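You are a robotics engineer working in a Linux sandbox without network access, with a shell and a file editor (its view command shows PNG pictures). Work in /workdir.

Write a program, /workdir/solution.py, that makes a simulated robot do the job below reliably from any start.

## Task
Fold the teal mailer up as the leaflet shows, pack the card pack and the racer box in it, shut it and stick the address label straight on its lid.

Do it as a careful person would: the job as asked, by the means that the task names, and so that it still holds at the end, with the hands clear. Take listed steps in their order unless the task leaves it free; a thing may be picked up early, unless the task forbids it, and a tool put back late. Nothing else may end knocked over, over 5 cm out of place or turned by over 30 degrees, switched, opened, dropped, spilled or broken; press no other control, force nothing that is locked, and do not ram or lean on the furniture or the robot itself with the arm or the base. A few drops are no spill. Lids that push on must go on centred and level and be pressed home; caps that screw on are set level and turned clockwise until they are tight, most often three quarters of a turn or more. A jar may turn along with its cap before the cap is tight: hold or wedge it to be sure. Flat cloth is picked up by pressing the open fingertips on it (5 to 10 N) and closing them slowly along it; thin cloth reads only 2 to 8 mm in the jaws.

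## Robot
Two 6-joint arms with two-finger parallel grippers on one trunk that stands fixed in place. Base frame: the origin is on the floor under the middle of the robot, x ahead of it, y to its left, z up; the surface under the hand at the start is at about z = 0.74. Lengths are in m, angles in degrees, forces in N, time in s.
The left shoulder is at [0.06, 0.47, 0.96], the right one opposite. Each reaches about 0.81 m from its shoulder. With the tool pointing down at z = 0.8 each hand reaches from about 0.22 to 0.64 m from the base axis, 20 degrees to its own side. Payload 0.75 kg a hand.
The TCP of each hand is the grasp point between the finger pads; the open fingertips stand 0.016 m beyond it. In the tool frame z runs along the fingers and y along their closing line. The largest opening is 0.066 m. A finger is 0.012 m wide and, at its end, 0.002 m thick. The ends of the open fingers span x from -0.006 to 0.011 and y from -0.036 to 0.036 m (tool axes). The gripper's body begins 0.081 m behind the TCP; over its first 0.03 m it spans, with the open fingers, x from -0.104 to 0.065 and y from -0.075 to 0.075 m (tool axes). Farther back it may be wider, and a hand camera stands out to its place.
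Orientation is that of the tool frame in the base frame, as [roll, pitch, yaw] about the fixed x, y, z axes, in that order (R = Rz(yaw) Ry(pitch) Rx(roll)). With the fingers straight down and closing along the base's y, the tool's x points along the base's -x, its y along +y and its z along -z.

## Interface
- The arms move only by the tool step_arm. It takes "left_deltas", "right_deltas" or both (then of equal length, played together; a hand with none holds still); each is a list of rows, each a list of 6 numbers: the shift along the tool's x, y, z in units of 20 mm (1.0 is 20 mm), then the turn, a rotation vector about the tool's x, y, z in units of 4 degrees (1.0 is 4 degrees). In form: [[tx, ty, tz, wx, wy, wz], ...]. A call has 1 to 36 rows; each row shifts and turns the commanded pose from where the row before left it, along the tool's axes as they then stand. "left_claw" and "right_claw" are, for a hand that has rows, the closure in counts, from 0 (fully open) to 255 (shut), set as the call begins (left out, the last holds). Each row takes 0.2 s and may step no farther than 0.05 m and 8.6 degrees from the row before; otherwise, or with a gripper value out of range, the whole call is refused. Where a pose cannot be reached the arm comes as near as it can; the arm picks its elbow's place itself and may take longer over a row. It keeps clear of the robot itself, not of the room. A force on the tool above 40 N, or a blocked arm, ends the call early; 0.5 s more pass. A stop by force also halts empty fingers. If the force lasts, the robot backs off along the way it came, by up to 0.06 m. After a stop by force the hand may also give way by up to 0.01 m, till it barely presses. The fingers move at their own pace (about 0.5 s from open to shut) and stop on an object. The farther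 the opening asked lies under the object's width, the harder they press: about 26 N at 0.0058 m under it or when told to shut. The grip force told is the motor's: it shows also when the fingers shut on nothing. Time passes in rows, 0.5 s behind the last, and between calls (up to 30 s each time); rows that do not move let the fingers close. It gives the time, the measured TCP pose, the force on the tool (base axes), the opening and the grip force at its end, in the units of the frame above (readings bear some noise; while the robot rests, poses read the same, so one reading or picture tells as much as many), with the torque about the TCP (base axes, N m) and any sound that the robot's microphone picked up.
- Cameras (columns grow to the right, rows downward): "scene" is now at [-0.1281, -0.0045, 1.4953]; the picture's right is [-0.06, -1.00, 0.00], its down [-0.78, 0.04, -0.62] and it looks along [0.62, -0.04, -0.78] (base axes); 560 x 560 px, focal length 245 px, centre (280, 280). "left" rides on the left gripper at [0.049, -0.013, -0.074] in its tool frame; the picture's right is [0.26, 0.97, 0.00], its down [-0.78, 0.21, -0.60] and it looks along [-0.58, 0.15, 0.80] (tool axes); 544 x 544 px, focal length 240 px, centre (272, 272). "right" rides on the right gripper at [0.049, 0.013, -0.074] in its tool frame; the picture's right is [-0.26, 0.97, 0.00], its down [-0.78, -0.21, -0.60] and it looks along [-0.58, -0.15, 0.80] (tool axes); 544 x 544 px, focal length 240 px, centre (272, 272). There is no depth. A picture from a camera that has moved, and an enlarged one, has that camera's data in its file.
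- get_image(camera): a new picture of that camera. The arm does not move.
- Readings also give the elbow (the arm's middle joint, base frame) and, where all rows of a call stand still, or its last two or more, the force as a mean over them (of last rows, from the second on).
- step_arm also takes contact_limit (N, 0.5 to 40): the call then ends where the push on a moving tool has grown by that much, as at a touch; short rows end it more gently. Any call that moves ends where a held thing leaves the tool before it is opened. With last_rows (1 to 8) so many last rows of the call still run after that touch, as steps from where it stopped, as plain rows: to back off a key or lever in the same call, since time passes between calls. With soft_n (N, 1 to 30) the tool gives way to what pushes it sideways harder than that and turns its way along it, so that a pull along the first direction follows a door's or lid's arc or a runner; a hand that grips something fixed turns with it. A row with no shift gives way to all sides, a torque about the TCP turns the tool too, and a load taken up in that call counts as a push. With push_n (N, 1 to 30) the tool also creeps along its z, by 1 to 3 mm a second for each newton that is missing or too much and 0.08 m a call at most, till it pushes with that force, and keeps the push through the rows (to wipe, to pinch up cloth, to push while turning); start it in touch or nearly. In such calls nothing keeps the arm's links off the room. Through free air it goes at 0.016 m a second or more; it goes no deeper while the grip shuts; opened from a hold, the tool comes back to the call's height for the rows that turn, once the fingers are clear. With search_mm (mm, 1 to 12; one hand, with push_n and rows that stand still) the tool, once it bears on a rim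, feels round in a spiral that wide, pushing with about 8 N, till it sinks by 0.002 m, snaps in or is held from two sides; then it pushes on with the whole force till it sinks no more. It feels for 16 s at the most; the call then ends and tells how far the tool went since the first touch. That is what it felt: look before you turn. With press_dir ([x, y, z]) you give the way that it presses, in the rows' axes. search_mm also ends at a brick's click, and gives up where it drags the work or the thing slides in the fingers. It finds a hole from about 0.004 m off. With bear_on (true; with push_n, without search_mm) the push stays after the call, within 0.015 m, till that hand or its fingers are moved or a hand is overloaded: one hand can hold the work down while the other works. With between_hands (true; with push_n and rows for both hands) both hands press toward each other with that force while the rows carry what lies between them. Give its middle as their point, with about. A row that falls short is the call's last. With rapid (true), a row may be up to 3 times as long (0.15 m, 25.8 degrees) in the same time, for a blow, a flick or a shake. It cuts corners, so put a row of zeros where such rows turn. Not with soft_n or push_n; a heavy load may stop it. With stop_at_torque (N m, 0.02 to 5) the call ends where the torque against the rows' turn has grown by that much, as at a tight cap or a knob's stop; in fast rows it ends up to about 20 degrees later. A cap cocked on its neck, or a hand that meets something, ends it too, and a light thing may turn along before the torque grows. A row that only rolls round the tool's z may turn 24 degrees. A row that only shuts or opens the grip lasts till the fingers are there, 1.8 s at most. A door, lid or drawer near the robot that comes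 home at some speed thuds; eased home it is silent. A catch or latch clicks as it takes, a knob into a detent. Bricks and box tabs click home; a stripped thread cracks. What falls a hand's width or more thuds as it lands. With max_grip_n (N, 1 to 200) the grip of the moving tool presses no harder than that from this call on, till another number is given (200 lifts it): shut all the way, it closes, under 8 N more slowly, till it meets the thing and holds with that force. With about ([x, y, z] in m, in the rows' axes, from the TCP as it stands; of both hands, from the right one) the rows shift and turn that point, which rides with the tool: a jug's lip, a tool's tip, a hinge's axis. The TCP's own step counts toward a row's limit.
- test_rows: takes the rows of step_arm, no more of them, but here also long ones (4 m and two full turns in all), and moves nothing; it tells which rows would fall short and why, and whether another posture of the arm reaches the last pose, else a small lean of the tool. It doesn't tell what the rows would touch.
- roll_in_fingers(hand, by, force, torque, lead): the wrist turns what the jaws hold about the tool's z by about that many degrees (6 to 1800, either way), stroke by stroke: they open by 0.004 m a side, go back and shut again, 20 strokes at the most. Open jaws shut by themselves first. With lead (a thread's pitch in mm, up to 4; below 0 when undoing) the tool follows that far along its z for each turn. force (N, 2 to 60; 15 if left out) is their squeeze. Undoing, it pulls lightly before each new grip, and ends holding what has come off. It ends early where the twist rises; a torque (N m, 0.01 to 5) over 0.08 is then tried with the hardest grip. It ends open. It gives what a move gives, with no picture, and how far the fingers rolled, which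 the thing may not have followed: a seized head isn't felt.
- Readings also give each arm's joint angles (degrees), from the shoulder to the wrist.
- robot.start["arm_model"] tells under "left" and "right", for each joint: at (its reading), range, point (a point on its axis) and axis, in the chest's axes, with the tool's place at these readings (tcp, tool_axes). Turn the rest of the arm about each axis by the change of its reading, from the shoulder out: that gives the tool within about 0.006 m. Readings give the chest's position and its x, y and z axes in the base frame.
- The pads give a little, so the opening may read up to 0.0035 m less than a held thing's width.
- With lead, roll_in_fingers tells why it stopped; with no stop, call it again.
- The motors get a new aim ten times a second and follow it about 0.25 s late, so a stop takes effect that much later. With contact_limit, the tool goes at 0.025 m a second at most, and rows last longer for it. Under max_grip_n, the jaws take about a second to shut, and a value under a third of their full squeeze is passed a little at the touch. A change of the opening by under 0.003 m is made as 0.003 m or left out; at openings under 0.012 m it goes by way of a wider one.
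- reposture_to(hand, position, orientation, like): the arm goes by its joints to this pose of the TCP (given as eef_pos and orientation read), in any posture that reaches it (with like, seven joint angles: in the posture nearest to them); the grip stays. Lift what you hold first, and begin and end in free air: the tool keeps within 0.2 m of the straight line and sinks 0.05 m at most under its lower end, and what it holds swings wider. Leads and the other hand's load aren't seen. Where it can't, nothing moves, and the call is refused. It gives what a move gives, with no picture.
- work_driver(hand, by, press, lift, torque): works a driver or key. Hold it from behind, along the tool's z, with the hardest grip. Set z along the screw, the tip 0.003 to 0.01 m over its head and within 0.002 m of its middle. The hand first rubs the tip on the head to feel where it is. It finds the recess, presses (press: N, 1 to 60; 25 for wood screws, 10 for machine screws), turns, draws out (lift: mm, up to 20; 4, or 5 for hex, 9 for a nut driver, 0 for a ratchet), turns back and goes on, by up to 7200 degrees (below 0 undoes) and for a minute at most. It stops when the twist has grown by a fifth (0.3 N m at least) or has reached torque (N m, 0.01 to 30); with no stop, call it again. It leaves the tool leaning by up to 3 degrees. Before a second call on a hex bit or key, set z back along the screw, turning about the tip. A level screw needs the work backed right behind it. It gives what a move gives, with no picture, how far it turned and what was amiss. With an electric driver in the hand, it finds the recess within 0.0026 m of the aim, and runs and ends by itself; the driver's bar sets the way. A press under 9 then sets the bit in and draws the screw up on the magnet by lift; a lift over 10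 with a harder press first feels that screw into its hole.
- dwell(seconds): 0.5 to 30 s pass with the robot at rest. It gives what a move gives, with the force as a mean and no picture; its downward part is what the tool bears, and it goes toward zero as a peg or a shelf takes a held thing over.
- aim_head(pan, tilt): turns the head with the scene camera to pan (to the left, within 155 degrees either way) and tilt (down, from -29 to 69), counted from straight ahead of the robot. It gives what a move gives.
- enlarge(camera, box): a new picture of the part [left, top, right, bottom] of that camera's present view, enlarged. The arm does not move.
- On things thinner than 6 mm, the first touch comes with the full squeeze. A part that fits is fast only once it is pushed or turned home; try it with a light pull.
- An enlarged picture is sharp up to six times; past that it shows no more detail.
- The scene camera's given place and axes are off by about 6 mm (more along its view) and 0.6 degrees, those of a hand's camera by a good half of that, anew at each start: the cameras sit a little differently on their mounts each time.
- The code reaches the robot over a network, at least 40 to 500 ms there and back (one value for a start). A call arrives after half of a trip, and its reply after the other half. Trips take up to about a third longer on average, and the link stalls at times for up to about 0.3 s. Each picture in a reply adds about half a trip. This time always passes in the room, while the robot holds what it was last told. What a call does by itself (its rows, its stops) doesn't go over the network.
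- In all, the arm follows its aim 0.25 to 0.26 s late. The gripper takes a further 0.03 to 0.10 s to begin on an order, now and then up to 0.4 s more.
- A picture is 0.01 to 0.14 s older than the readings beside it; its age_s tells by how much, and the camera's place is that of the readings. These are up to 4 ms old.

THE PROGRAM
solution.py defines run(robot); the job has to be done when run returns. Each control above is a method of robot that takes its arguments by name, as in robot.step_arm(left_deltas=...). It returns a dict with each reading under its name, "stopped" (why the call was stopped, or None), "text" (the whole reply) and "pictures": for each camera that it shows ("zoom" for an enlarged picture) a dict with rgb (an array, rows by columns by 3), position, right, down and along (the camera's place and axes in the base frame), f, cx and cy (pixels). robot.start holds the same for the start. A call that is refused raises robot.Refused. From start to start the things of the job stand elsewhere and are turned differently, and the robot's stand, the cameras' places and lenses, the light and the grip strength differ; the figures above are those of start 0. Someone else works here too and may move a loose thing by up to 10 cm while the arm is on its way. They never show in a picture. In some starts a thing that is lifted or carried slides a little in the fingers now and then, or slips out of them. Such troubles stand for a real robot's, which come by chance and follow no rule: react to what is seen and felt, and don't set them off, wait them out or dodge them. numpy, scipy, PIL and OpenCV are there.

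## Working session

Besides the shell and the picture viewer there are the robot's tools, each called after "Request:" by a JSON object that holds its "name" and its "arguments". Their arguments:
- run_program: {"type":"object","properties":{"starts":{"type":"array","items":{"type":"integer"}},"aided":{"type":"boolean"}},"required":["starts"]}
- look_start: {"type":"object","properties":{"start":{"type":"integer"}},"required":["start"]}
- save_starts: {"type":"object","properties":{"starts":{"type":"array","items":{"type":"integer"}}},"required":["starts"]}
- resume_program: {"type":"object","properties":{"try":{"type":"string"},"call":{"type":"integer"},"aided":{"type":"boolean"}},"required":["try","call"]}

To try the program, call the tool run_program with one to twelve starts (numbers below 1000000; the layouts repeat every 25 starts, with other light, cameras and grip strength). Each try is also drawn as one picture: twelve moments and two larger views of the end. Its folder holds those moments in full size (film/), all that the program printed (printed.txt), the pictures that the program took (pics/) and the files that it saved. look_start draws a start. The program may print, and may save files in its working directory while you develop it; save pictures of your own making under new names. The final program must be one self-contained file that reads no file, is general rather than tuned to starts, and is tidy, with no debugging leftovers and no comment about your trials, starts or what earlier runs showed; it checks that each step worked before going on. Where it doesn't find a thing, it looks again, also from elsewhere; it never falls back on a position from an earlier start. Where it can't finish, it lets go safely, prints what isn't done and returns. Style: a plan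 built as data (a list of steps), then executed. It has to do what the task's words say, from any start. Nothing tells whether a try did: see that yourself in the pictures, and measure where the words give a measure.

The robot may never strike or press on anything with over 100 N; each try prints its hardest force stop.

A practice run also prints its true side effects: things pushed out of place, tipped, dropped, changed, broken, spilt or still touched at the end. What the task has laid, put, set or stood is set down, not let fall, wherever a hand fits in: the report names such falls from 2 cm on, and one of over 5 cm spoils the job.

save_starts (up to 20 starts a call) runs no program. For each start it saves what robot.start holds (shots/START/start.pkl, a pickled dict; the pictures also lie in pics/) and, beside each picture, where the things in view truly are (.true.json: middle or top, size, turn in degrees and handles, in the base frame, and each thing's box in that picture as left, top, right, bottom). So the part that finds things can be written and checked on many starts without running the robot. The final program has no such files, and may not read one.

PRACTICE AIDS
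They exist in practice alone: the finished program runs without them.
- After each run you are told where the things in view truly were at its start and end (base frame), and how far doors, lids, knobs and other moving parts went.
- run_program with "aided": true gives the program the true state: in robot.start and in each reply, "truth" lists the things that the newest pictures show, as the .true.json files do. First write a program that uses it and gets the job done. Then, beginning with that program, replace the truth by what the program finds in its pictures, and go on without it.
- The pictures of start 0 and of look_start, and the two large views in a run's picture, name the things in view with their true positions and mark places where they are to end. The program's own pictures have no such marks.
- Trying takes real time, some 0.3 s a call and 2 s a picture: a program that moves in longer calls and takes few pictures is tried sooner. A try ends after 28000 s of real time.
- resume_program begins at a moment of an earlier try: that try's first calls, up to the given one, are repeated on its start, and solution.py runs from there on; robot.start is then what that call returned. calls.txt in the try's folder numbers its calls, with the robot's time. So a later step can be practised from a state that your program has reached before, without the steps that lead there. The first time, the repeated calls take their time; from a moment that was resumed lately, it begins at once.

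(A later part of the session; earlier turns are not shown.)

```bash
cd /workdir/src; cat s1_core.py
```

```text
"""Fold the teal mailer, pack it, shut it and label it.

Lengths are in mm and angles in degrees unless a name says otherwise. The mailer's own frame has its
origin under the middle of its floor, X towards the lid, Y to the left and Z up.
"""
import itertools
from contextlib import suppress
from functools import partial

import cv2
import numpy as np
from scipy.ndimage import binary_fill_holes, map_coordinates
from scipy.optimize import least_squares, minimize
from scipy.spatial.transform import Rotation

TABLE = 740.0
HANDS = ('left', 'right')
SIDE = {'left': 1, 'right': -1}
OTHER = {'left': 'right', 'right': 'left'}
EX, EY, EZ = np.eye(3)
inv = np.linalg.inv
norm = np.linalg.norm


class Setback(Exception):
    """A step went wrong in a way that another attempt may mend."""


class Slip(Setback):
    """What was between the fingers has left them."""


class Moved(Setback):
    """A thing is no longer where it was seen."""


class Stuck(Exception):
    """A step has failed too often."""


MISHAPS = (Setback, ValueError, cv2.error)         # the last two arise where a picture gives a fit nothing to go by


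# ---------------------------------------------------------------- geometry

def vec(*values):
    return np.array(values, float)


def sin(degrees):
    return np.sin(np.radians(degrees))


def cos(degrees):
    return np.cos(np.radians(degrees))


def wrap(degrees, period=360):
    return (degrees + period / 2) % period - period / 2


def unit(v):
    return np.asarray(v, float) / norm(v)


def spin(rotvec):
    """Rotation matrix of a rotation vector in radians."""
    return cv2.Rodrigues(np.asarray(rotvec, float))[0]


def rotvec_of(rotation):
    return Rotation.from_matrix(rotation[:3, :3]).as_rotvec()


def turn(axis, degrees):
    return spin(unit(axis) * np.radians(degrees))


def pose(rotation=np.eye(3), place=(0, 0, 0)):
    result = np.eye(4)
    result[:3, :3], result[:3, 3] = rotation, place
    return result


def shift(x=0.0, y=0.0, z=0.0):
    return pose(place=(x, y, z))


def nudge(six):
    """Pose of a shift in mm followed by a rotation vector in degrees."""
    return pose(spin(np.radians(six[3:])), six[:3])


def about(point, axis, degrees):
    rotation = turn(axis, degrees)
    return pose(rotation, point - rotation @ point)


def on_table(x, y, yaw, z=0.0):
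    return pose(turn(EZ, yaw), (x, y, TABLE + z))


def yaw_of(frame):
    return np.degrees(np.arctan2(frame[1, 0], frame[0, 0]))


def carry(frame, points):
    return np.asarray(points, float) @ frame[:3, :3].T + frame[:3, 3]


def gap(a, b):
    """Distance and angle between two poses."""
    return norm(a[:3, 3] - b[:3, 3]), np.degrees(norm(rotvec_of(a[:3, :3].T @ b[:3, :3])))


def between(a, b, share):
    rotation = a[:3, :3] @ spin(share * rotvec_of(a[:3, :3].T @ b[:3, :3]))
    return pose(rotation, a[:3, 3] + share * (b[:3, 3] - a[:3, 3]))


def pieces(a, b, stride, twist):
    distance, angle = gap(a, b)
    return max(1, int(np.ceil(max(distance / stride, angle / twist) - 1e-6)))


def attitude(lean_x, lean_y, camera):
    """Tool axes of a hand that leans towards X and Y by these angles, its camera on the side of this bearing."""
    z = -unit([np.tan(np.radians(lean_x)), np.tan(np.radians(lean_y)), 1])
    y = unit(np.cross(z, [cos(camera), sin(camera), 0]))
    return np.column_stack([np.cross(y, z), y, z])


# ---------------------------------------------------------------- arms

TIP = shift(3.7, 0, 16)            # the point between the ends of the fingers, in the tool frame
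OPEN = 66.0


class Arm:
    """One arm: its kinematics, the errors found in them, and the lag that friction gives its joints."""

    JOINTS = [0, 1, 3, 4, 5, 6]
    STIFFNESS = vec(110, 190, 170, 30, 60, 15) * 1000
    SAG = vec(0, 2.35, 1.3, 6, 3, 0)              # degrees for each metre that the hand's weight hangs out
    PLAY = vec(0.17, 0.01, -0.03, 0.15, 0.17, 0.19)
    EASY = np.radians([45, 15, 80, 0, 70, 0])

    def __init__(self, name, start):
        model = {key: np.array(value, float) for key, value in start['arm_model'][name].items()
                 if key in ('at', 'range', 'point', 'axis', 'tcp', 'tool_axes')}
        chest = vec(*start['chest position'])
        self.name = name
        self.zero = np.radians(model['at'][self.JOINTS])
        self.limits = np.radians(model['range'][self.JOINTS])
        self.points = (model['point'][self.JOINTS] + chest) * 1000
        self.axes = np.array([unit(axis) for axis in model['axis'][self.JOINTS]])
        self.tool = pose(Rotation.from_matrix(model['tool_axes'].T).as_matrix(), (model['tcp'] + chest) * 1000)
        self.base, self.offsets = np.eye(4), np.zeros(6)
        self.extra_sag, self.extra_play = np.zeros(6), np.zeros(6)
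        self.read(start)
        self.mount = self.told_mount = inv(self.told) @ Picture(start['pictures'][name]).camera
        self.asked = OPEN
        self.restart()

    def chain(self, q):
        """Tool pose and Jacobian at these joint angles."""
        frame, axes, points = np.eye(4), [], []
        for axis, point, angle in zip(self.axes, self.points, q - self.zero):
            axes.append(frame[:3, :3] @ axis)
            points.append(carry(frame, point))
            rotation = spin(axis * angle)
            frame = frame @ pose(rotation, point - rotation @ point)
        frame = frame @ self.tool
        return frame, np.vstack([np.cross(axes, frame[:3, 3] - np.array(points)).T, np.transpose(axes)])

    def solve(self, target, q):
        """Joint angles near q that give this tool pose, and what they miss it by."""
        weights = vec(1, 1, 1, 200, 200, 200)
        for _ in range(60):
            frame, jacobian = self.chain(q)
            error = np.r_[target[:3, 3] - frame[:3, 3], rotvec_of(target @ inv(frame))] * weights
            if norm(error) < 0.01:
                break
            jacobian = jacobian * weights[:, None]
            step = jacobian.T @ np.linalg.solve(jacobian @ jacobian.T + 10 * np.eye(6), error)
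            q = q + step / max(1, np.abs(step).max() / 0.3)
        return q, norm(error)

    def true_tool(self, q):
        return self.base @ self.chain(q + self.offsets)[0]

    @property
    def tip(self):
        return self.true_tool(self.q) @ TIP

    @property
    def flipped(self):
        return self.q[4] < 0

    def joints_for(self, tip, near=None, flipped=False):
        """Motor angles that bring the fingertips to this pose: near the given ones, or with the wrist bent this way."""
        q, miss = self.solve(inv(self.base) @ tip @ inv(TIP), self.EASY if near is None else near + self.offsets)
        if near is None:
            q = wrap(q, 2 * np.pi)
            if (q[4] < 0) != flipped:
                q = self.solve(inv(self.base) @ tip @ inv(TIP),
                               wrap(q * vec(1, 1, 1, 1, -1, 1) + vec(0, 0, 0, np.pi, 0, np.pi), 2 * np.pi))[0]
        q = q - self.offsets
        if miss > 1 or np.minimum(q - self.limits[:, 0], self.limits[:, 1] - q).min() < np.radians(1):
            raise Setback(f'the {self.name} hand cannot reach {tip[:3, 3].round()}')
        return q

    def halfway(self, q):
        """The posture between the present one and q in which the tool is on its straight way."""
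        middle, place = (self.q + q) / 2, (self.chain(self.q)[0] + self.chain(q)[0])[:3, 3] / 2
        for _ in range(20):
            frame, jacobian = self.chain(middle)
            middle[:3] += 0.3 * np.linalg.solve(jacobian[:3, :3], place - frame[:3, 3])
        return middle

    def reaches(self, *path, flipped=False):
        q = None
        try:
            for tip in path:
                q = self.joints_for(tip, q, flipped)
        except Setback:
            return False
        return True

    def digs_in(self, tip, heading):
        """Whether friction on a fingertip that slides this way over the table would bend the arm down and jam it."""
        jacobian = self.chain(self.solve(inv(self.base) @ tip @ inv(TIP), self.EASY)[0])[1][:3]
        give = jacobian[2] / self.STIFFNESS @ jacobian.T
        return give @ unit(heading) > 0.24 * give[2]

    def read(self, reply):
        reading = {key[len(self.name) + 1:]: value for key, value in reply.items() if key.startswith(self.name + '_')}
        rotation = Rotation.from_euler('xyz', reading['orientation'], degrees=True).as_matrix()
        self.told = pose(rotation, vec(*reading['eef_pos']) * 1000)
        self.q = self.solve(self.told, np.radians(reading['joint angles'])[self.JOINTS])[0]
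        self.force = vec(*reading.get('mean force', reading['force']))  # dev
        self.width = reading['width'] * 1000

    def restart(self, command=None):
        """Take the present place as the goal. After a stop the robot does so too, and makes up for the arm's weight."""
        self.command = self.told if command is None else command
        self.bias = self.lag(self.q)[0] * (command is None)
        self.aim = self.solve(self.command, self.q)[0] + self.bias
        self.goal, self.push, self.synced = self.tip, np.zeros(3), command is not None

    def command_for(self, aim):
        return self.chain(aim - self.bias)[0]

    def lag(self, q):
        """By how much the joints hang under their aims, and by how much more friction holds them back."""
        frame, jacobian = self.chain(q)
        lever = (jacobian[2] - 120 * np.cross(jacobian[3:].T, frame[:3, 2])[:, 2]) / 1000
        return (np.radians(self.SAG * lever) + self.extra_sag,
                np.radians(self.PLAY + 1.6 * np.abs(lever)) + self.extra_play)

    def aims_along(self, path, force):
        """Motor aims that lead the fingertips along the path in spite of friction, pushing with this force."""
        sag, play = self.lag(self.q)
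        drag = np.clip((self.aim - self.q - sag) / play, -1, 1)
        q, aims, self.run = self.q, [], np.zeros(6)
        for tip in path:
            step = self.joints_for(tip, q) - q
            q = q + step
            self.run = np.where(step * self.run < 0, step, self.run + step)
            drag = np.clip(drag + step / np.radians(0.04), -1, 1)
            sag, play = self.lag(q)
            aims.append(q + sag + play * drag + self.chain(q)[1][:3].T @ force / self.STIFFNESS)
        return aims

    def learn_lag(self):
        """After a move through free air, note by how much each joint has stayed behind its aim."""
        sag, play = self.lag(self.q)
        way = np.sign(self.run) * (np.abs(self.run) > np.radians(0.08))
        surprise = np.clip(self.aim - self.q - sag - play * way, -0.01, 0.01) * np.abs(way)
        self.extra_sag = np.clip(self.extra_sag + 0.4 * surprise, -0.02, 0.02)
        self.extra_play = np.clip(self.extra_play + 0.06 * surprise * way, -0.001, 0.004)


class Rig:
    """Both arms and the cameras, moved by true fingertip poses."""

    def __init__(self, robot):
        self.robot = robot
        self.arm = {hand: Arm(hand, robot.start) for hand in HANDS}
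        self.head, self.view, self.clicks, self.stopped = np.eye(4), None, 0, []

    def call(self, control, **arguments):
        try:
            reply = getattr(self.robot, control)(**arguments)
        except self.robot.Refused as refusal:
            raise Setback(f'{control} was refused: {refusal}')
        if 'left_eef_pos' in reply:
            for arm in self.arm.values():
                arm.read(reply)
        self.clicks += str(reply.get('heard')).count('click')
        return reply

    @staticmethod
    def in_step(starts, goals, stride, twist):
        """Cut the hands' ways through their goals into equally many short pieces."""
        ways = {hand: [starts[hand]] for hand in goals}
        for i in range(max(map(len, goals.values()))):
            ends = {hand: (ways[hand][-1], goals[hand][min(i, len(goals[hand]) - 1)]) for hand in goals}
            count = max(pieces(*pair, stride, twist) for pair in ends.values())
            for hand, pair in ends.items():
                ways[hand] += [between(*pair, (k + 1) / count) for k in range(count)]
        return ways

    def move(self, goals, stride=25.0, width=None, force=None, free=False, rest=1, carrying=False, **options):
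        """Lead the fingertips straight through their goals, a stride in each fifth of a second.

        goals, width and force are given by hand; free says that the move ends in free air. Unless something is
        being carried, the move goes on when card slips out of the fingers.
        """
        goals = {hand: goal if isinstance(goal, list) else [goal] for hand, goal in goals.items()}
        pushes = {hand: (force or {}).get(hand, np.zeros(3)) if hand in goals else arm.push for hand, arm in self.arm.items()}
        waiting = {hand: arm.goal for hand, arm in self.arm.items() if hand not in goals}
        ways = self.in_step({hand: self.arm[hand].goal for hand in goals}, goals, stride, 6.5)
        aims = {hand: self.arm[hand].aims_along(way[1:], pushes[hand]) for hand, way in ways.items()}
        joints = np.hstack([[self.arm[hand].aim, *aims[hand]] for hand in goals])
        joints = np.vstack([np.linspace(a, b, int(np.degrees(np.abs(b - a).max()) / 10) + 2)[1:]
                            for a, b in zip(joints, joints[1:])])
        commands = self.in_step({hand: self.arm[hand].command for hand in goals},
                                {hand: [self.arm[hand].command_for(aim) for aim in joints[:, 6 * i:6 * i + 6]]
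                                 for i, hand in enumerate(goals)}, 49, 8.4)
        try:
            self.play({hand: way + way[-1:] * rest for hand, way in commands.items()}, width or {}, options)
        except Slip:
            if carrying:
                raise
            if waiting:
                self.move(waiting, force=pushes)
            reached = np.argmin([sum(sum(gap(way[i], self.arm[hand].tip)) for hand, way in ways.items())
                                 for i in range(max(map(len, ways.values())) - 1)])
            return self.move({hand: way[reached + 1:] for hand, way in ways.items()}, stride, width, force, free, rest,
                             **options)
        for hand in goals:
            arm = self.arm[hand]
            arm.command, arm.aim, arm.goal, arm.push = commands[hand][-1], aims[hand][-1], ways[hand][-1], pushes[hand]
            if free and arm.synced:
                arm.learn_lag()

    @staticmethod
    def rows(way):
        steps = [inv(a) @ b for a, b in zip(way, way[1:])]
        return [np.r_[step[:3, 3] / 20, np.degrees(rotvec_of(step)) / 4].tolist() for step in steps]

    def allows(self, hand, path):
        """Whether the robot, which keeps clear of its own body, would let the hand travel to this path and along it."""
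        arm = self.arm[hand]
        if not arm.reaches(*path, flipped=arm.flipped):
            return False
        aims = arm.aims_along(self.routes({hand: path[0]}, 20)[hand] + path[1:], np.zeros(3))
        way = [arm.command, *map(arm.command_for, aims)]
        return 'every row is in reach' in self.call('test_rows', **{f'{hand}_deltas': self.rows(way)})['text']

    def play(self, commands, width, options):
        rows = {hand: self.rows(way) for hand, way in commands.items()}
        claws = {f'{hand}_claw': int(round(255 * (1 - opening / OPEN))) for hand, opening in width.items()}
        for hand, opening in width.items():
            self.arm[hand].asked = opening
        for first in range(0, max(map(len, rows.values())), 36):
            deltas = {f'{hand}_deltas': rows[hand][first:first + 36] for hand in rows}
            reply = self.call('step_arm', **deltas, **claws, **options)
            trouble = reply['stopped'] or next((key for key in reply if 'out of reach' in key), None)
            if trouble:
                note('trouble', {hand: (np.degrees(self.arm[hand].q).round(), gap(self.arm[hand].told, commands[hand][min(first + 36, len(commands[hand]) - 1)])) for hand in rows})  # dev
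                self.stopped = list(rows)
                for arm in self.arm.values():
                    arm.restart()
                raise (Slip if 'held thing' in trouble else Setback)(f'a move was stopped: {trouble}')

    def grip(self, hand, width, rest=4, **options):
        self.play({hand: [self.arm[hand].command] * (rest + 1)}, {hand: width}, options)

    def settle(self, *hands, within=0.7):
        for _ in range(3):
            late = {hand: self.arm[hand].goal for hand in hands
                    if gap(self.arm[hand].tip, self.arm[hand].goal)[0] > within}
            if not late:
                break
            self.move(late, free=True)

    def insist(self, hand, push, most, within=2.5):
        """Push harder and harder, up to this many newtons, till the fingertips have got to their goal."""
        arm = self.arm[hand]
        for _ in range(4):
            short = (arm.goal - arm.tip)[:3, 3]
            note('insist', short.round(1), push.round(1))  # dev
            if norm(short) < within:
                break
            jacobian = arm.chain(arm.q)[1][:3]
            push = push + 0.7 * np.linalg.solve(jacobian / arm.STIFFNESS @ jacobian.T, short)
            push = push * min(1, most / norm(push))
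            self.move({hand: arm.goal}, force={hand: push}, rest=2)
        return push

    def routes(self, goals, twist):
        """Straight ways to these poses on which the hands turn as their joints allow, by so many degrees a step."""
        ends = {hand: (self.arm[hand].q, self.arm[hand].joints_for(goal, flipped=self.arm[hand].flipped))
                for hand, goal in goals.items()}
        count = max(int(np.degrees(np.abs(b - a).max()) / twist) + 1 for a, b in ends.values())
        ways = {}
        for hand, (a, b) in ends.items():
            arm, ways[hand] = self.arm[hand], []
            for share in np.linspace(0, 1, count + 1)[1:]:
                place = between(arm.goal, goals[hand], share)[:3, 3]
                ways[hand].append(pose((arm.true_tool(a + share * (b - a)) @ TIP)[:3, :3], place))
        return ways

    def travel(self, goals, width=None, **options):
        """Take the hands through free air to these poses."""
        self.move(self.routes(goals, 6), width=width, free=True, **{'stride': 35} | options)

    def reposture(self, hand, q):
        arm = self.arm[hand]
        tool = arm.chain(q)[0]
        self.call('reposture_to', hand=hand, position=(tool[:3, 3] / 1000).tolist(),
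                  orientation=Rotation.from_matrix(tool[:3, :3]).as_euler('xyz', degrees=True).tolist(),
                  like=np.insert(np.degrees(q), 2, 0).tolist())
        arm.restart(tool)

    def anchor(self, hand, tip, flipped=False):
        """Go to a pose in free air by its absolute place, after which the robot's aim is known exactly.

        A wrist that bends over to its other side would swing the hand far out, so that is done in two halves.
        """
        arm = self.arm[hand]
        q = arm.joints_for(tip, flipped=flipped)
        if flipped != arm.flipped:
            with suppress(Setback):
                self.reposture(hand, arm.halfway(q))
        self.reposture(hand, q)

    def enter(self, hand, path):
        """Go to the start of a path with the wrist bent the way that lets the hand follow it, if there is one."""
        for flipped in (False, True):
            if self.arm[hand].reaches(*path, flipped=flipped):
                self.anchor(hand, path[0], flipped)
                return True
        return False

    def picture(self, camera):
        picture = Picture(self.call('get_image', camera=camera)['pictures'][camera])
        if camera in HANDS:
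            arm = self.arm[camera]
            picture.q, picture.camera = arm.q, arm.true_tool(arm.q) @ arm.mount
        else:
            picture.camera, self.view = picture.camera @ self.head, picture
        return picture

    def close_up(self, point, span):
        """The head's view of this many millimetres round a point."""
        size = len(self.view.rgb)
        half = min(span * self.view.focal / carry(inv(self.view.camera), point)[2], size) / 2
        middle = np.clip(self.view.pixels(point), half, size - half)
        box = np.r_[middle - half, middle + half].astype(int).tolist()
        picture = Picture(self.call('enlarge', camera='scene', box=box)['pictures']['zoom'])
        picture.camera = self.view.camera
        return picture

    def correct_head(self, camera):
        self.head, self.view.camera = self.head @ inv(self.view.camera) @ camera, camera


class Picture:
    """A picture with the pose and lens of its camera."""

    def __init__(self, data):
        self.rgb = np.asarray(data['rgb'], np.float32)
        self.focal, self.centre = data['f'], vec(data['cx'], data['cy'])
        axes = np.column_stack([data['right'], data['down'], data['along']])
        self.camera = pose(Rotation.from_matrix(axes).as_matrix(), vec(*data['position']) * 1000)
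        smooth = cv2.GaussianBlur(self.rgb, (0, 0), 0.6)
        red, green, blue = smooth.transpose(2, 0, 1)
        self.hsv = cv2.cvtColor(smooth, cv2.COLOR_RGB2HSV).transpose(2, 0, 1)
        self.light = green
        self.teal = (np.minimum(green, 1.3 * blue) + np.minimum(blue, 1.3 * green)) / 2 - red
        self.tint = (np.minimum(green, blue) - red) / (np.maximum(green, blue) + 15)
        card = (self.tint > 0.25).astype(np.uint8)
        self.dim = 0.55 * np.percentile(green, 85)
        plain = (np.maximum(red, green) > self.dim) & (self.tint < 0.12)
        self.evidence = (card * 1.0 - plain * (1 - cv2.dilate(card, np.ones((7, 7)))))[::2, ::2]

    def pixels(self, points, camera=None):
        local = carry(inv(self.camera if camera is None else camera), points)
        return local[..., :2] / np.maximum(local[..., 2:], 1.0) * self.focal + self.centre

    def rays(self, pixels):
        flat = (np.asarray(pixels) - self.centre) / self.focal
        return np.concatenate([flat, np.ones_like(flat[..., :1])], -1) @ self.camera[:3, :3].T

    @staticmethod
    def sample(layer, pixels, outside=np.nan):
        return map_coordinates(layer, [pixels[..., 1] - 0.5, pixels[..., 0] - 0.5], order=1, cval=outside)
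```

```bash
cd /workdir/src; sed -n 1,430p s4_job.py
```

```text
# ---------------------------------------------------------------- the job

END = {'back': 1, 'front': -1}
GAZES = ((20, 60), (-20, 60), (0, 55))


def park_pose(hand):
    side = SIDE[hand]
    return pose(attitude(0, 25 * side, 180 * side), (370, 290 * side, TABLE + 220))


def finger(axes, place, outward, width=OPEN):
    """Pose of a hand whose finger on the outward side ends at this place."""
    return pose(axes, place) @ shift(0, -np.sign(axes[:, 1] @ outward) * width / 2, 0)


def on_panel(mailer, panel, point, bearing, rise, camera):
    """Pose of a hand with its fingertips on both sides of a point of a panel.

    Seen on the flat blank, the hand lies towards this bearing and rises from the card by this angle, with its
    camera to the left (1) or the right (-1) of the bearing.
    """
    frame = mailer.frames()[list(PANELS).index(panel)]
    return frame @ pose(turn(EZ, bearing) @ turn(EY, -rise) @ np.column_stack([camera * EY, -camera * EZ, -EX]), point)


def raised(tip, height):
    return shift(z=height) @ tip


def at_level(tip, level):
    return raised(tip, TABLE + level - tip[2, 3])


def drawn_back(tip, distance):
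    return tip @ shift(z=-distance)


def grounded(tip, level, width=0.0):
    """This pose, lifted or lowered till the lowest corner of its fingertips is at this level over the table."""
    low = tip[2, 3] - 5.2 * abs(tip[2, 0]) - (width / 2 + 1) * abs(tip[2, 1])
    return raised(tip, TABLE + level - low)


def through(keys, steps=3):
    """Rows of numbers that lead evenly through the given rows, the first one left out."""
    keys = np.array(keys, float)
    return [a + (b - a) * share for a, b in zip(keys, keys[1:]) for share in np.linspace(0, 1, steps + 1)[1:]]


class Job:
    """What is known of the scene, and the moves that many steps share."""

    def __init__(self, robot):
        self.rig = Rig(robot)
        self.mailer, self.goods, self.doubted = None, {}, None
        self.label, self.pinch, self.grasp = None, None, None
        self.places, self.obstacles = {}, []
        self.feeder_yaw, self.finger_room = 0.0, 6.0
        self.clicks = dict.fromkeys(HANDS, 0)
        self.finished = set()

    def pictures(self, point, span):
        return [self.rig.close_up(point, span), *map(self.rig.picture, HANDS)]

    def elsewhere(self, search):
        """Run a search, and while it finds nothing run it again with the head turned another way."""
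        for pan, tilt in GAZES:
            try:
                return search()
            except MISHAPS:
                self.rig.call('aim_head', pan=pan, tilt=tilt)
                self.rig.picture('scene')
        return search()

    def look(self, folds, in_doubt=False):
        """See the mailer anew, with the hands parked. folds tells how its creases should have changed."""
        def search():
            pictures, best, most = self.pictures(carry(self.mailer.frame, (20, 0, 60)), 560), None, 0.45
            for far, angles in itertools.product((False, True), (folds, {})):
                guess = self.mailer.changed(angles=angles)
                seen = track(rove(guess, pictures) if far else guess, pictures, folds)
                note('  quality', far, round(quality(seen, pictures), 2))  # dev
                if quality(seen, pictures) > most:
                    best, most = seen, quality(seen, pictures)
                if most > 0.62 and not (in_doubt and angles):
                    break
            self.seen(pictures, best)  # dev
            if best is None:
                raise Setback('the mailer is not in view')
            return best

        self.mailer = self.elsewhere(search)

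    def check(self):
        """Make sure, just before a hand touches it, that the mailer is still in its place."""
        pictures = [self.rig.close_up(carry(self.mailer.frame, (20, 0, 30)), 560)]
        seen = refine(climb(self.mailer, pictures), pictures, [])
        distance, angle = gap(seen.frame, self.mailer.frame)
        note('  check', round(distance, 1), round(angle, 1), round(agreement(seen, pictures)), round(agreement(self.mailer, pictures)))  # dev
        if (distance > 6 or angle > 3) and agreement(seen, pictures) > agreement(self.mailer, pictures):
            raise Moved('the mailer has been moved')

    def glance(self, *creases):
        """Follow the mailer and these creases while the hands are at work on it."""
        self.mailer = refine(self.mailer, [self.rig.close_up(carry(self.mailer.frame, (20, 0, 80)), 500)], creases, (12, 7, 4, 3))
        self.seen([], self.mailer)  # dev

    def find(self, name):
        """Search the board and then the mailer's surroundings for one of the goods."""
        def search():
            last = self.goods[name].middle if name in self.goods else vec(400, self.places['packing'][1] + 380, TABLE)
            for point, span in ((last, 420), (vec(400, 250, TABLE), 900)):
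                try:
                    return find_goods(name, self.pictures(point, span), self.mailer)
                except Setback as setback:
                    failure = setback
            raise failure

        self.goods[name] = self.elsewhere(search)
        self.seen_thing(name, self.goods[name])  # dev
        return self.goods[name]

    def confirm(self, name, thing, hand, levels=()):
        """See a thing, which may rest at one of these other levels, from the hand that is about to take it.

        If that fails, the head has to find it twice in the same place.
        """
        picture, doubted, self.doubted = self.rig.picture(hand), self.doubted, None
        seen, match = fit_edges(thing, picture, ON_THE_FLAT, vec(8, 8, 4))
        for level in levels:
            other, rival = fit_edges(thing.resting(level, self.rig.view.camera), picture, ON_THE_FLAT, vec(8, 8, 4))
            if rival > match + 0.06:
                seen, match = other, rival
        self.seen_thing(name, seen, match)  # dev
        if match > 0.55:
            return seen
        seen, match = fit_block(thing, [Stencil(picture, name)], ON_THE_FLAT)
        self.seen_thing(name, seen, match)  # dev
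        if match > 0.65 and norm(seen.middle - thing.middle) < 10:
            return seen
        if doubted is None or norm(doubted.middle - thing.middle) > 4:
            self.doubted = thing
            raise Moved(f'the {name} has been moved')
        return thing

    def axes(self, lean_x, lean_y, camera):
        """Tool axes given in the mailer's frame."""
        return self.mailer.frame[:3, :3] @ attitude(lean_x, lean_y, camera)

    def nearer_hand(self):
        return 'left' if self.mailer.place[1] > -20 else 'right'

    def approach(self, hand, tip, back, width):
        self.rig.travel({hand: drawn_back(tip, back)}, {hand: width})
        self.check()

    def recover(self):
        """After a setback: ease off, let go of the card, back away and park."""
        for hand in sorted(HANDS, key=lambda hand: hand not in self.rig.stopped):
            arm = self.rig.arm[hand]
            if self.grasp is None and arm.asked + 1 < arm.width:
                self.rig.grip(hand, min(arm.width + 25, OPEN), max_grip_n=200)
            for way in (drawn_back(raised(arm.tip, 5), 80), raised(arm.tip, 80), shift(30, 30 * SIDE[hand], 80) @ arm.tip):
                try:
                    if gap(arm.tip, park_pose(hand))[0] > 60:
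                        self.rig.move({hand: way}, stride=15)
                    self.park(hand)
                    break
                except Setback as setback:
                    print(setback)
            else:
                self.rig.anchor(hand, park_pose(hand))

    def park(self, *hands):
        for hand in hands:
            arm = self.rig.arm[hand]
            if arm.flipped or not arm.synced:
                self.rig.move({hand: pose(arm.goal[:3, :3], park_pose(hand)[:3, 3])}, stride=35)
                self.rig.anchor(hand, park_pose(hand))
        self.rig.travel({hand: park_pose(hand) for hand in hands})

    def leave(self, *hands, back=130):
        """Lift the hands off what they touch, draw them back and park them."""
        def way(hand):
            tip = raised(self.rig.arm[hand].goal, 8)
            clear = drawn_back(tip, back)
            return [tip, clear, pose(tip[:3, :3], between(clear, park_pose(hand), 0.6)[:3, 3])]

        self.rig.move({hand: way(hand) for hand in hands})
        self.park(*hands)

    def press(self, hand, tip, newtons, width=0.0):
        """Set the fingertips down gently from just above, and press."""
        self.rig.move({hand: raised(tip, 5)}, free=True, width={hand: width})
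        self.rig.settle(hand)
        for push in sorted({1.5, newtons}):
            self.rig.move({hand: tip}, stride=2, force={hand: -push * EZ})

    def hold_down(self, hand, point, axes, width=0.0):
        """Pin the card to the table at this point of the mailer's frame."""
        tip = grounded(pose(axes, carry(self.mailer.frame, (*point, 0))), CARD, width)
        self.approach(hand, tip, 130, width)
        self.rig.move({hand: drawn_back(tip, 30)}, free=True)
        self.press(hand, tip, 10, width)

    def pry(self, hand, creases, panel, point, outward, camera, tops, lean=0.0, above=60):
        """Raise a flap that lies on the table: press a finger against its edge and lift, a little more each time.

        The flap springs back to a little above the table, so the next bite gets under it. The hand ends there.
        """
        rig, flat = self.rig, self.mailer.changed(angles=dict.fromkeys(creases, 0))
        way = flat.frame[:3, :3] @ outward
        axes = self.axes(*(6 * outward[:2] + (lean, 0)), camera)

        def at(angle, beyond=0.0):
            spot = flat.changed(angles=dict.fromkeys(creases, angle / len(creases))).spot(panel, point + beyond * outward)
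            return raised(finger(axes, spot, way), -0.5 + 5.2 * abs(axes[2, 0]))

        rig.travel({hand: raised(at(0, 5), above)}, {hand: OPEN})
        rig.move({hand: raised(at(0, 5), 6)}, free=True)
        rig.settle(hand)
        rig.move({hand: at(0, 5)}, stride=4, force={hand: -2.5 * EZ})
        for top in tops:
            rig.move({hand: at(0)}, stride=3, force={hand: -5 * way - 2.5 * EZ}, rest=2)
            rig.move({hand: [at(top * share) for share in (0.33, 0.67, 1)]}, stride=6, force={hand: -5 * way})
            self.say(hand, panel, way)  # dev
            rig.move({hand: [at(0.8 * top, 7), at(0.4 * top, 7), raised(at(0, 5), 3), at(0, 5)]}, stride=10)
            self.say(hand, panel, way)  # dev

    def sweep(self, hand, panel, creases, keys, outward, width=OPEN, back=0, **options):
        """Lead a fingertip along with a folding panel, coming from this far back.

        Each key holds the angles of the creases, the fingertip's place on the flat blank and the hand's attitude.
        """
        way = []
        for key in through(keys[:1] + keys)[2:]:
            spot = self.mailer.changed(angles=dict(zip(creases, key))).spot(panel, key[-6:-3])
            way.append(finger(self.axes(*key[-3:]), spot, self.mailer.frame[:3, :3] @ outward, width))
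        if back:
            self.rig.travel({hand: drawn_back(way[0], back)}, {hand: width})
        self.rig.move({hand: way}, width={hand: width}, **{'stride': 12} | options)
        self.say(hand, panel, self.mailer.frame[:3, :3] @ outward)  # dev


# ---------------------------------------------------------------- moving the mailer about

EDGES = [(f'{hand} {panel}', vec(x, y * side, 0), vec(out_x, out_y * side, 0)) for hand, side in SIDE.items()
         for panel, x, y, out_x, out_y in (('inner wall', 52, 205, 1, 0), ('inner wall', -52, 205, -1, 0),
                                           ('wing', 190, 138.2, 0, 1), ('front ear', -85, 142.5, 0, 1))]
SHARES = np.linspace(0, 1, 7)
JAM = 70
HAND = np.array([(x, y, -z) for xs, ys, z in (((0,), (0,), 0), ((-24, 24), (-25, 25), 57), ((62,), (-26, 26), 88),
                                              ((-22, 22), (-75, -40, 40, 75), 97), ((-115, -70), (-22, 22), 113))
                 for x in xs for y in ys])


def is_clear(tip, obstacles):
    """Whether a closed hand at this pose passes over or beside these obstacles, each given by outline and height."""
    return all(cv2.pointPolygonTest(outline, point[:2], True) < -20
               for point in carry(tip, HAND) for outline, height in obstacles if point[2] < TABLE + height + 10)


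def drags(start, target):
    """Ways to slide the mailer straight with the fingertips pressed on its floor, which hardly lets it turn."""
    detours = [(target - start.place) * part for part in (1, 0.5)]
    if abs(target[2] - start.place[2]) > 12:
        detours += [vec(x, y, 0) for x in (-40, 0, 40) for y in (-45, 45, 80)]
    for hand, detour in itertools.product(HANDS, detours):
        grip = pose(attitude(0, 0, 180), (30, 0, CARD))
        if start.angles['back wall'] > 30:
            lean = np.interp(start.angles['back wall'], (65, 88), (-10, -28))
            grip = pose(attitude(lean, 0, 180), (-22, 15 * SIDE[hand], CARD + 5.2 * sin(-lean)))
        stages = [start.changed(share * detour * (1, 1, 0)) for share in SHARES]
        yield hand, stages, [mailer.frame @ grip for mailer in stages], OPEN, 6


def pushes(start, target, obstacles):
    """Ways to turn the mailer with a fingertip against one of its edges.

    The tip trails, or it would dig into the table. The hand leans away from the lid once that stands up, or, where
    there is no room for that, it turns its narrow side to the lid.
    """
    angle, raised_lid = np.clip(target[2] - start.place[2], -25, 25), start.angles['back wall'] > 30
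    middle, spread = (15 * EX, 115) if raised_lid else (45 * EX, 140)
    for (panel, point, outward), hand in itertools.product(EDGES, HANDS):
        lever, side = np.cross(outward, point - middle)[2], np.sign(point[1])
        if lever * angle <= 0 or start.spot(panel, point)[2] > TABLE + 6:
            continue
        pivot = middle + np.cross(outward, EZ) * spread ** 2 / lever
        frames = [start.frame @ about(pivot, EZ, share * angle) for share in SHARES]
        spots = [carry(start.frame, point + 12 * outward)] + [carry(frame, point + 4 * outward) for frame in frames]
        heading = unit(spots[-1] - spots[0])
        for away, camera in ((18, 180), (9, -90 * side)):
            lean = 12 * heading + raised_lid * abs(outward[0]) * away * side * start.frame[:3, 1]
            axes = attitude(max(lean[0] + 11 * max(heading[0], 0), 15 * (min(spot[0] for spot in spots) < 275)), lean[1], camera)
            way = [grounded(pose(axes, spot), 0) for spot in spots]
            if all(235 < tip[0, 3] < 600 and is_clear(tip, obstacles) for tip in way):
                yield hand, [Mailer(*frame[:2, 3], yaw_of(frame), start.angles) for frame in frames], way, 0, 1.5
                break


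def best_shove(job, target):
    """The drag or push within reach that brings the mailer nearest to a place without jamming or running it into something."""
    def cost(shove, then_push=True):
        hand, stages, way, width = shove[:4]
        miss = stages[-1].place - target
        left = norm(miss[:2]) + 8 * max(abs(miss[2]) - 1.5, 0)
        left += JAM * (not width and job.rig.arm[hand].digs_in(way[0], (way[-1] - way[0])[:3, 3]))
        if width and then_push and abs(miss[2]) > 12:
            left = min([left, *(130 + cost(push, False) for push in pushes(stages[-1], target, job.obstacles))])
        overlap = max(sum(cv2.intersectConvexConvex(outline_of(corners), outline)[0] for corners in mailer.footprint()
                          for outline, _ in job.obstacles) for mailer in stages[2::2])
        return left + overlap / 4 - SIDE[hand] * way[0][1, 3] / 1000 + 100 * (gap(way[0], way[-1])[0] < 6)

    for shove in sorted([*drags(job.mailer, target), *pushes(job.mailer, target, job.obstacles)], key=cost):
        hand, _, way = shove[:3]
        if job.rig.arm[hand].reaches(drawn_back(way[0], 110), *way, shift(15, -15 * SIDE[hand]) @ way[-1]):
            return shove
    raise Setback('the mailer is out of reach')


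def slide(job, target):
    """Take the mailer towards a place: by shoves while its front wall lies flat, then by a wall."""
    rig = job.rig
    if job.mailer.angles['front wall'] > 60:
        hand = 'left' if job.mailer.place[1] + target[1] > -20 else 'right'
        hold_box(job, hand, target, packed=job.mailer.angles['tuck flap'] > 30)
        return let_go(job, hand)
    hand, stages, way, width, newtons = best_shove(job, target)
    note('  shove', hand, width, way[0][:3, 3].round(), stages[-1].place.round())  # dev
    job.approach(hand, way[0], 110, width)
    job.press(hand, way[0], newtons, width)
    job.mailer = stages[-1]
    rig.move({hand: way[1:]}, stride=8, force={hand: -newtons * EZ})
    behind = np.clip((way[-1] - rig.arm[hand].tip)[:2, 3], -15, 15)
    rig.move({hand: shift(*behind) @ way[-1]}, stride=4, force={hand: -newtons * EZ})
    note('  behind', behind, (way[-1] - rig.arm[hand].tip)[:3, 3])  # dev
    rig.move({hand: way[-1] if width else between(way[-1], way[-2], 8 / max(gap(way[-1], way[-2])[0], 0.1))})
    job.leave(hand, back=110)


# ---------------------------------------------------------------- folding

SPLAY = 2.7                        # the front wall is held leaning out, or a side wall's top would land on its edge


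def raise_handle(job, end):
    """Stand the left ear of a wall up, to serve as a handle."""
    ear, x = f'left {end} ear', 92 * END[end]
    if end == 'back':
        job.hold_down('right', (-15, 30), job.axes(0, -30, -90))
    else:
        job.hold_down('right', (-25, -22), job.axes(-13, -28, 95))
    job.pry('left', [ear], ear, vec(x, 142.5, 0), EY, 180, (22, 40))
    job.sweep('left', ear, [ear], [(angle, x, reach, under, 0, lean, 180) for angle, reach, under, lean in (
        (0, 138, 1, 6), (20, 136, -12, 6), (40, 136, -8, 10), (70, 134, -1, 20), (112, 134, -1, 18))], EY, rest=2)
    job.sweep('left', ear, [ear], [(90, x, 138, -1, 0, 22, 180), (60, x, 160, -8, 0, 25, 180)], EY, stride=18)
    job.leave('left', 'right', back=100)


def crease_wall(job, end, angle, seconds):
    """Pinch the left ear of a wall and fold the wall well over by it. The ear is bent so that the hand clears the table."""
    rig, wall, ear, way = job.rig, f'{end} wall', f'left {end} ear', END[end]

    def bent(angle):
        bend = np.interp(angle, (0, 20, 35, 45, 60, 75, 110, 130, 145, 165), (45, 40, 29, 22, 11, 0, -3, -14, -30, -48))
        return job.mailer.changed(angles={wall: angle, ear: bend})

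    def grip(angle, back=0.0):
        point = (way * (102 + back * (0.3 + 0.5 * sin(angle))), 109 + back, CARD / 2)
        return on_panel(bent(angle), ear, point, 90 - 18 * way, 0, way)

    def thumb(angle):
        return pose(job.axes(8 if end == 'back' else -34, -10, -180), bent(angle).spot(wall, (way * 112, -25, -2)))

    now, after = job.mailer.angles[wall], np.clip(angle - 65, 60, 100)
    aside = shift(*(job.mailer.spot(ear, (way * 102, 125, 0)) - bent(now).spot(ear, (way * 102, 125, 0))))
    rig.anchor('left', grip(now, 120), True)
    if end == 'front' and not rig.allows('left', [grip(now, 50), grip(now), grip(now + 20)]):
        job.places[wall] = job.mailer.place + (15, 0, -3)
        raise Setback(f'the {wall} lies too near the robot')
    job.check()
    rig.move({'left': aside @ grip(now, 50)}, width={'left': 44}, free=True)
    rig.move({'left': aside @ grip(now)}, stride=15, free=True)
    job.say('left', ear, EZ)  # dev
    rig.move({'left': grip(now)}, width={'left': 0}, rest=4)
    rig.move({'left': [grip(between) for between in np.linspace(now, min(angle, 135), 16)[1:]]}, stride=10)
    if angle > 135:
        rig.travel({'right': drawn_back(thumb(135), 90)}, {'right': 0})
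        rig.move({'right': thumb(128)}, free=True)
        down = np.linspace(135, angle, 6)
        rig.move({'left': list(map(grip, down)), 'right': list(map(thumb, down))}, stride=6, force={'right': -5 * EZ})
        for newtons in range(7, 20, 2):
            note('thumb', newtons, (rig.arm['right'].tip - thumb(angle))[:3, 3], )  # dev
            if (rig.arm['right'].tip - thumb(angle))[2, 3] < 1:
                break
            rig.move({'right': thumb(angle)}, force={'right': -newtons * EZ})
    rig.call('dwell', seconds=seconds)
    job.say('right', wall, EZ)  # dev
    if angle > 135:
        rig.move({'left': list(map(grip, down[::-1])), 'right': list(map(thumb, down[::-1]))}, stride=10)
        job.leave('right', back=90)
    rig.move({'left': [grip(between) for between in np.linspace(min(angle, 135), after, 6)[1:]]}, stride=15)
    rig.grip('left', 40)
    rig.move({'left': [grip(after, 50), raised(grip(after, 100), 60)]})
    job.park('left')


def box_grip(mailer, hand, packed=False, splay=0.0):
    """Pose of a hand that pinches the front wall and leans it out by splay: or a side wall of the packed box, clear of the lid."""
    side = SIDE[hand]
    if packed:
        return mailer.frame @ pose(attitude(-29, 0, 0), (-22, 89.8 * side, 50))
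    upright = pose(attitude(0, 22 * side, -90 * side), (-56.5, 48 * side, 39))
    return mailer.frame @ about(PANELS['front wall'].hinge, EY, -splay) @ upright


def hold_box(job, hand, place=None, packed=False, splay=0.0):
    """Pinch a wall, and either slide the box to this place or press it on the table."""
    rig, tip = job.rig, box_grip(job.mailer, hand, packed, splay)
    job.approach(hand, tip, 90, 40)
    rig.move({hand: tip}, stride=15, free=True)
    rig.settle(hand)
    rig.grip(hand, 0)
    if place is not None:
        way = [job.mailer.changed(share * (place - job.mailer.place)) for share in np.linspace(0, 1, 6)]
        rig.move({hand: [raised(box_grip(mailer, hand, packed), 2) for mailer in way]}, stride=12, free=True)
```

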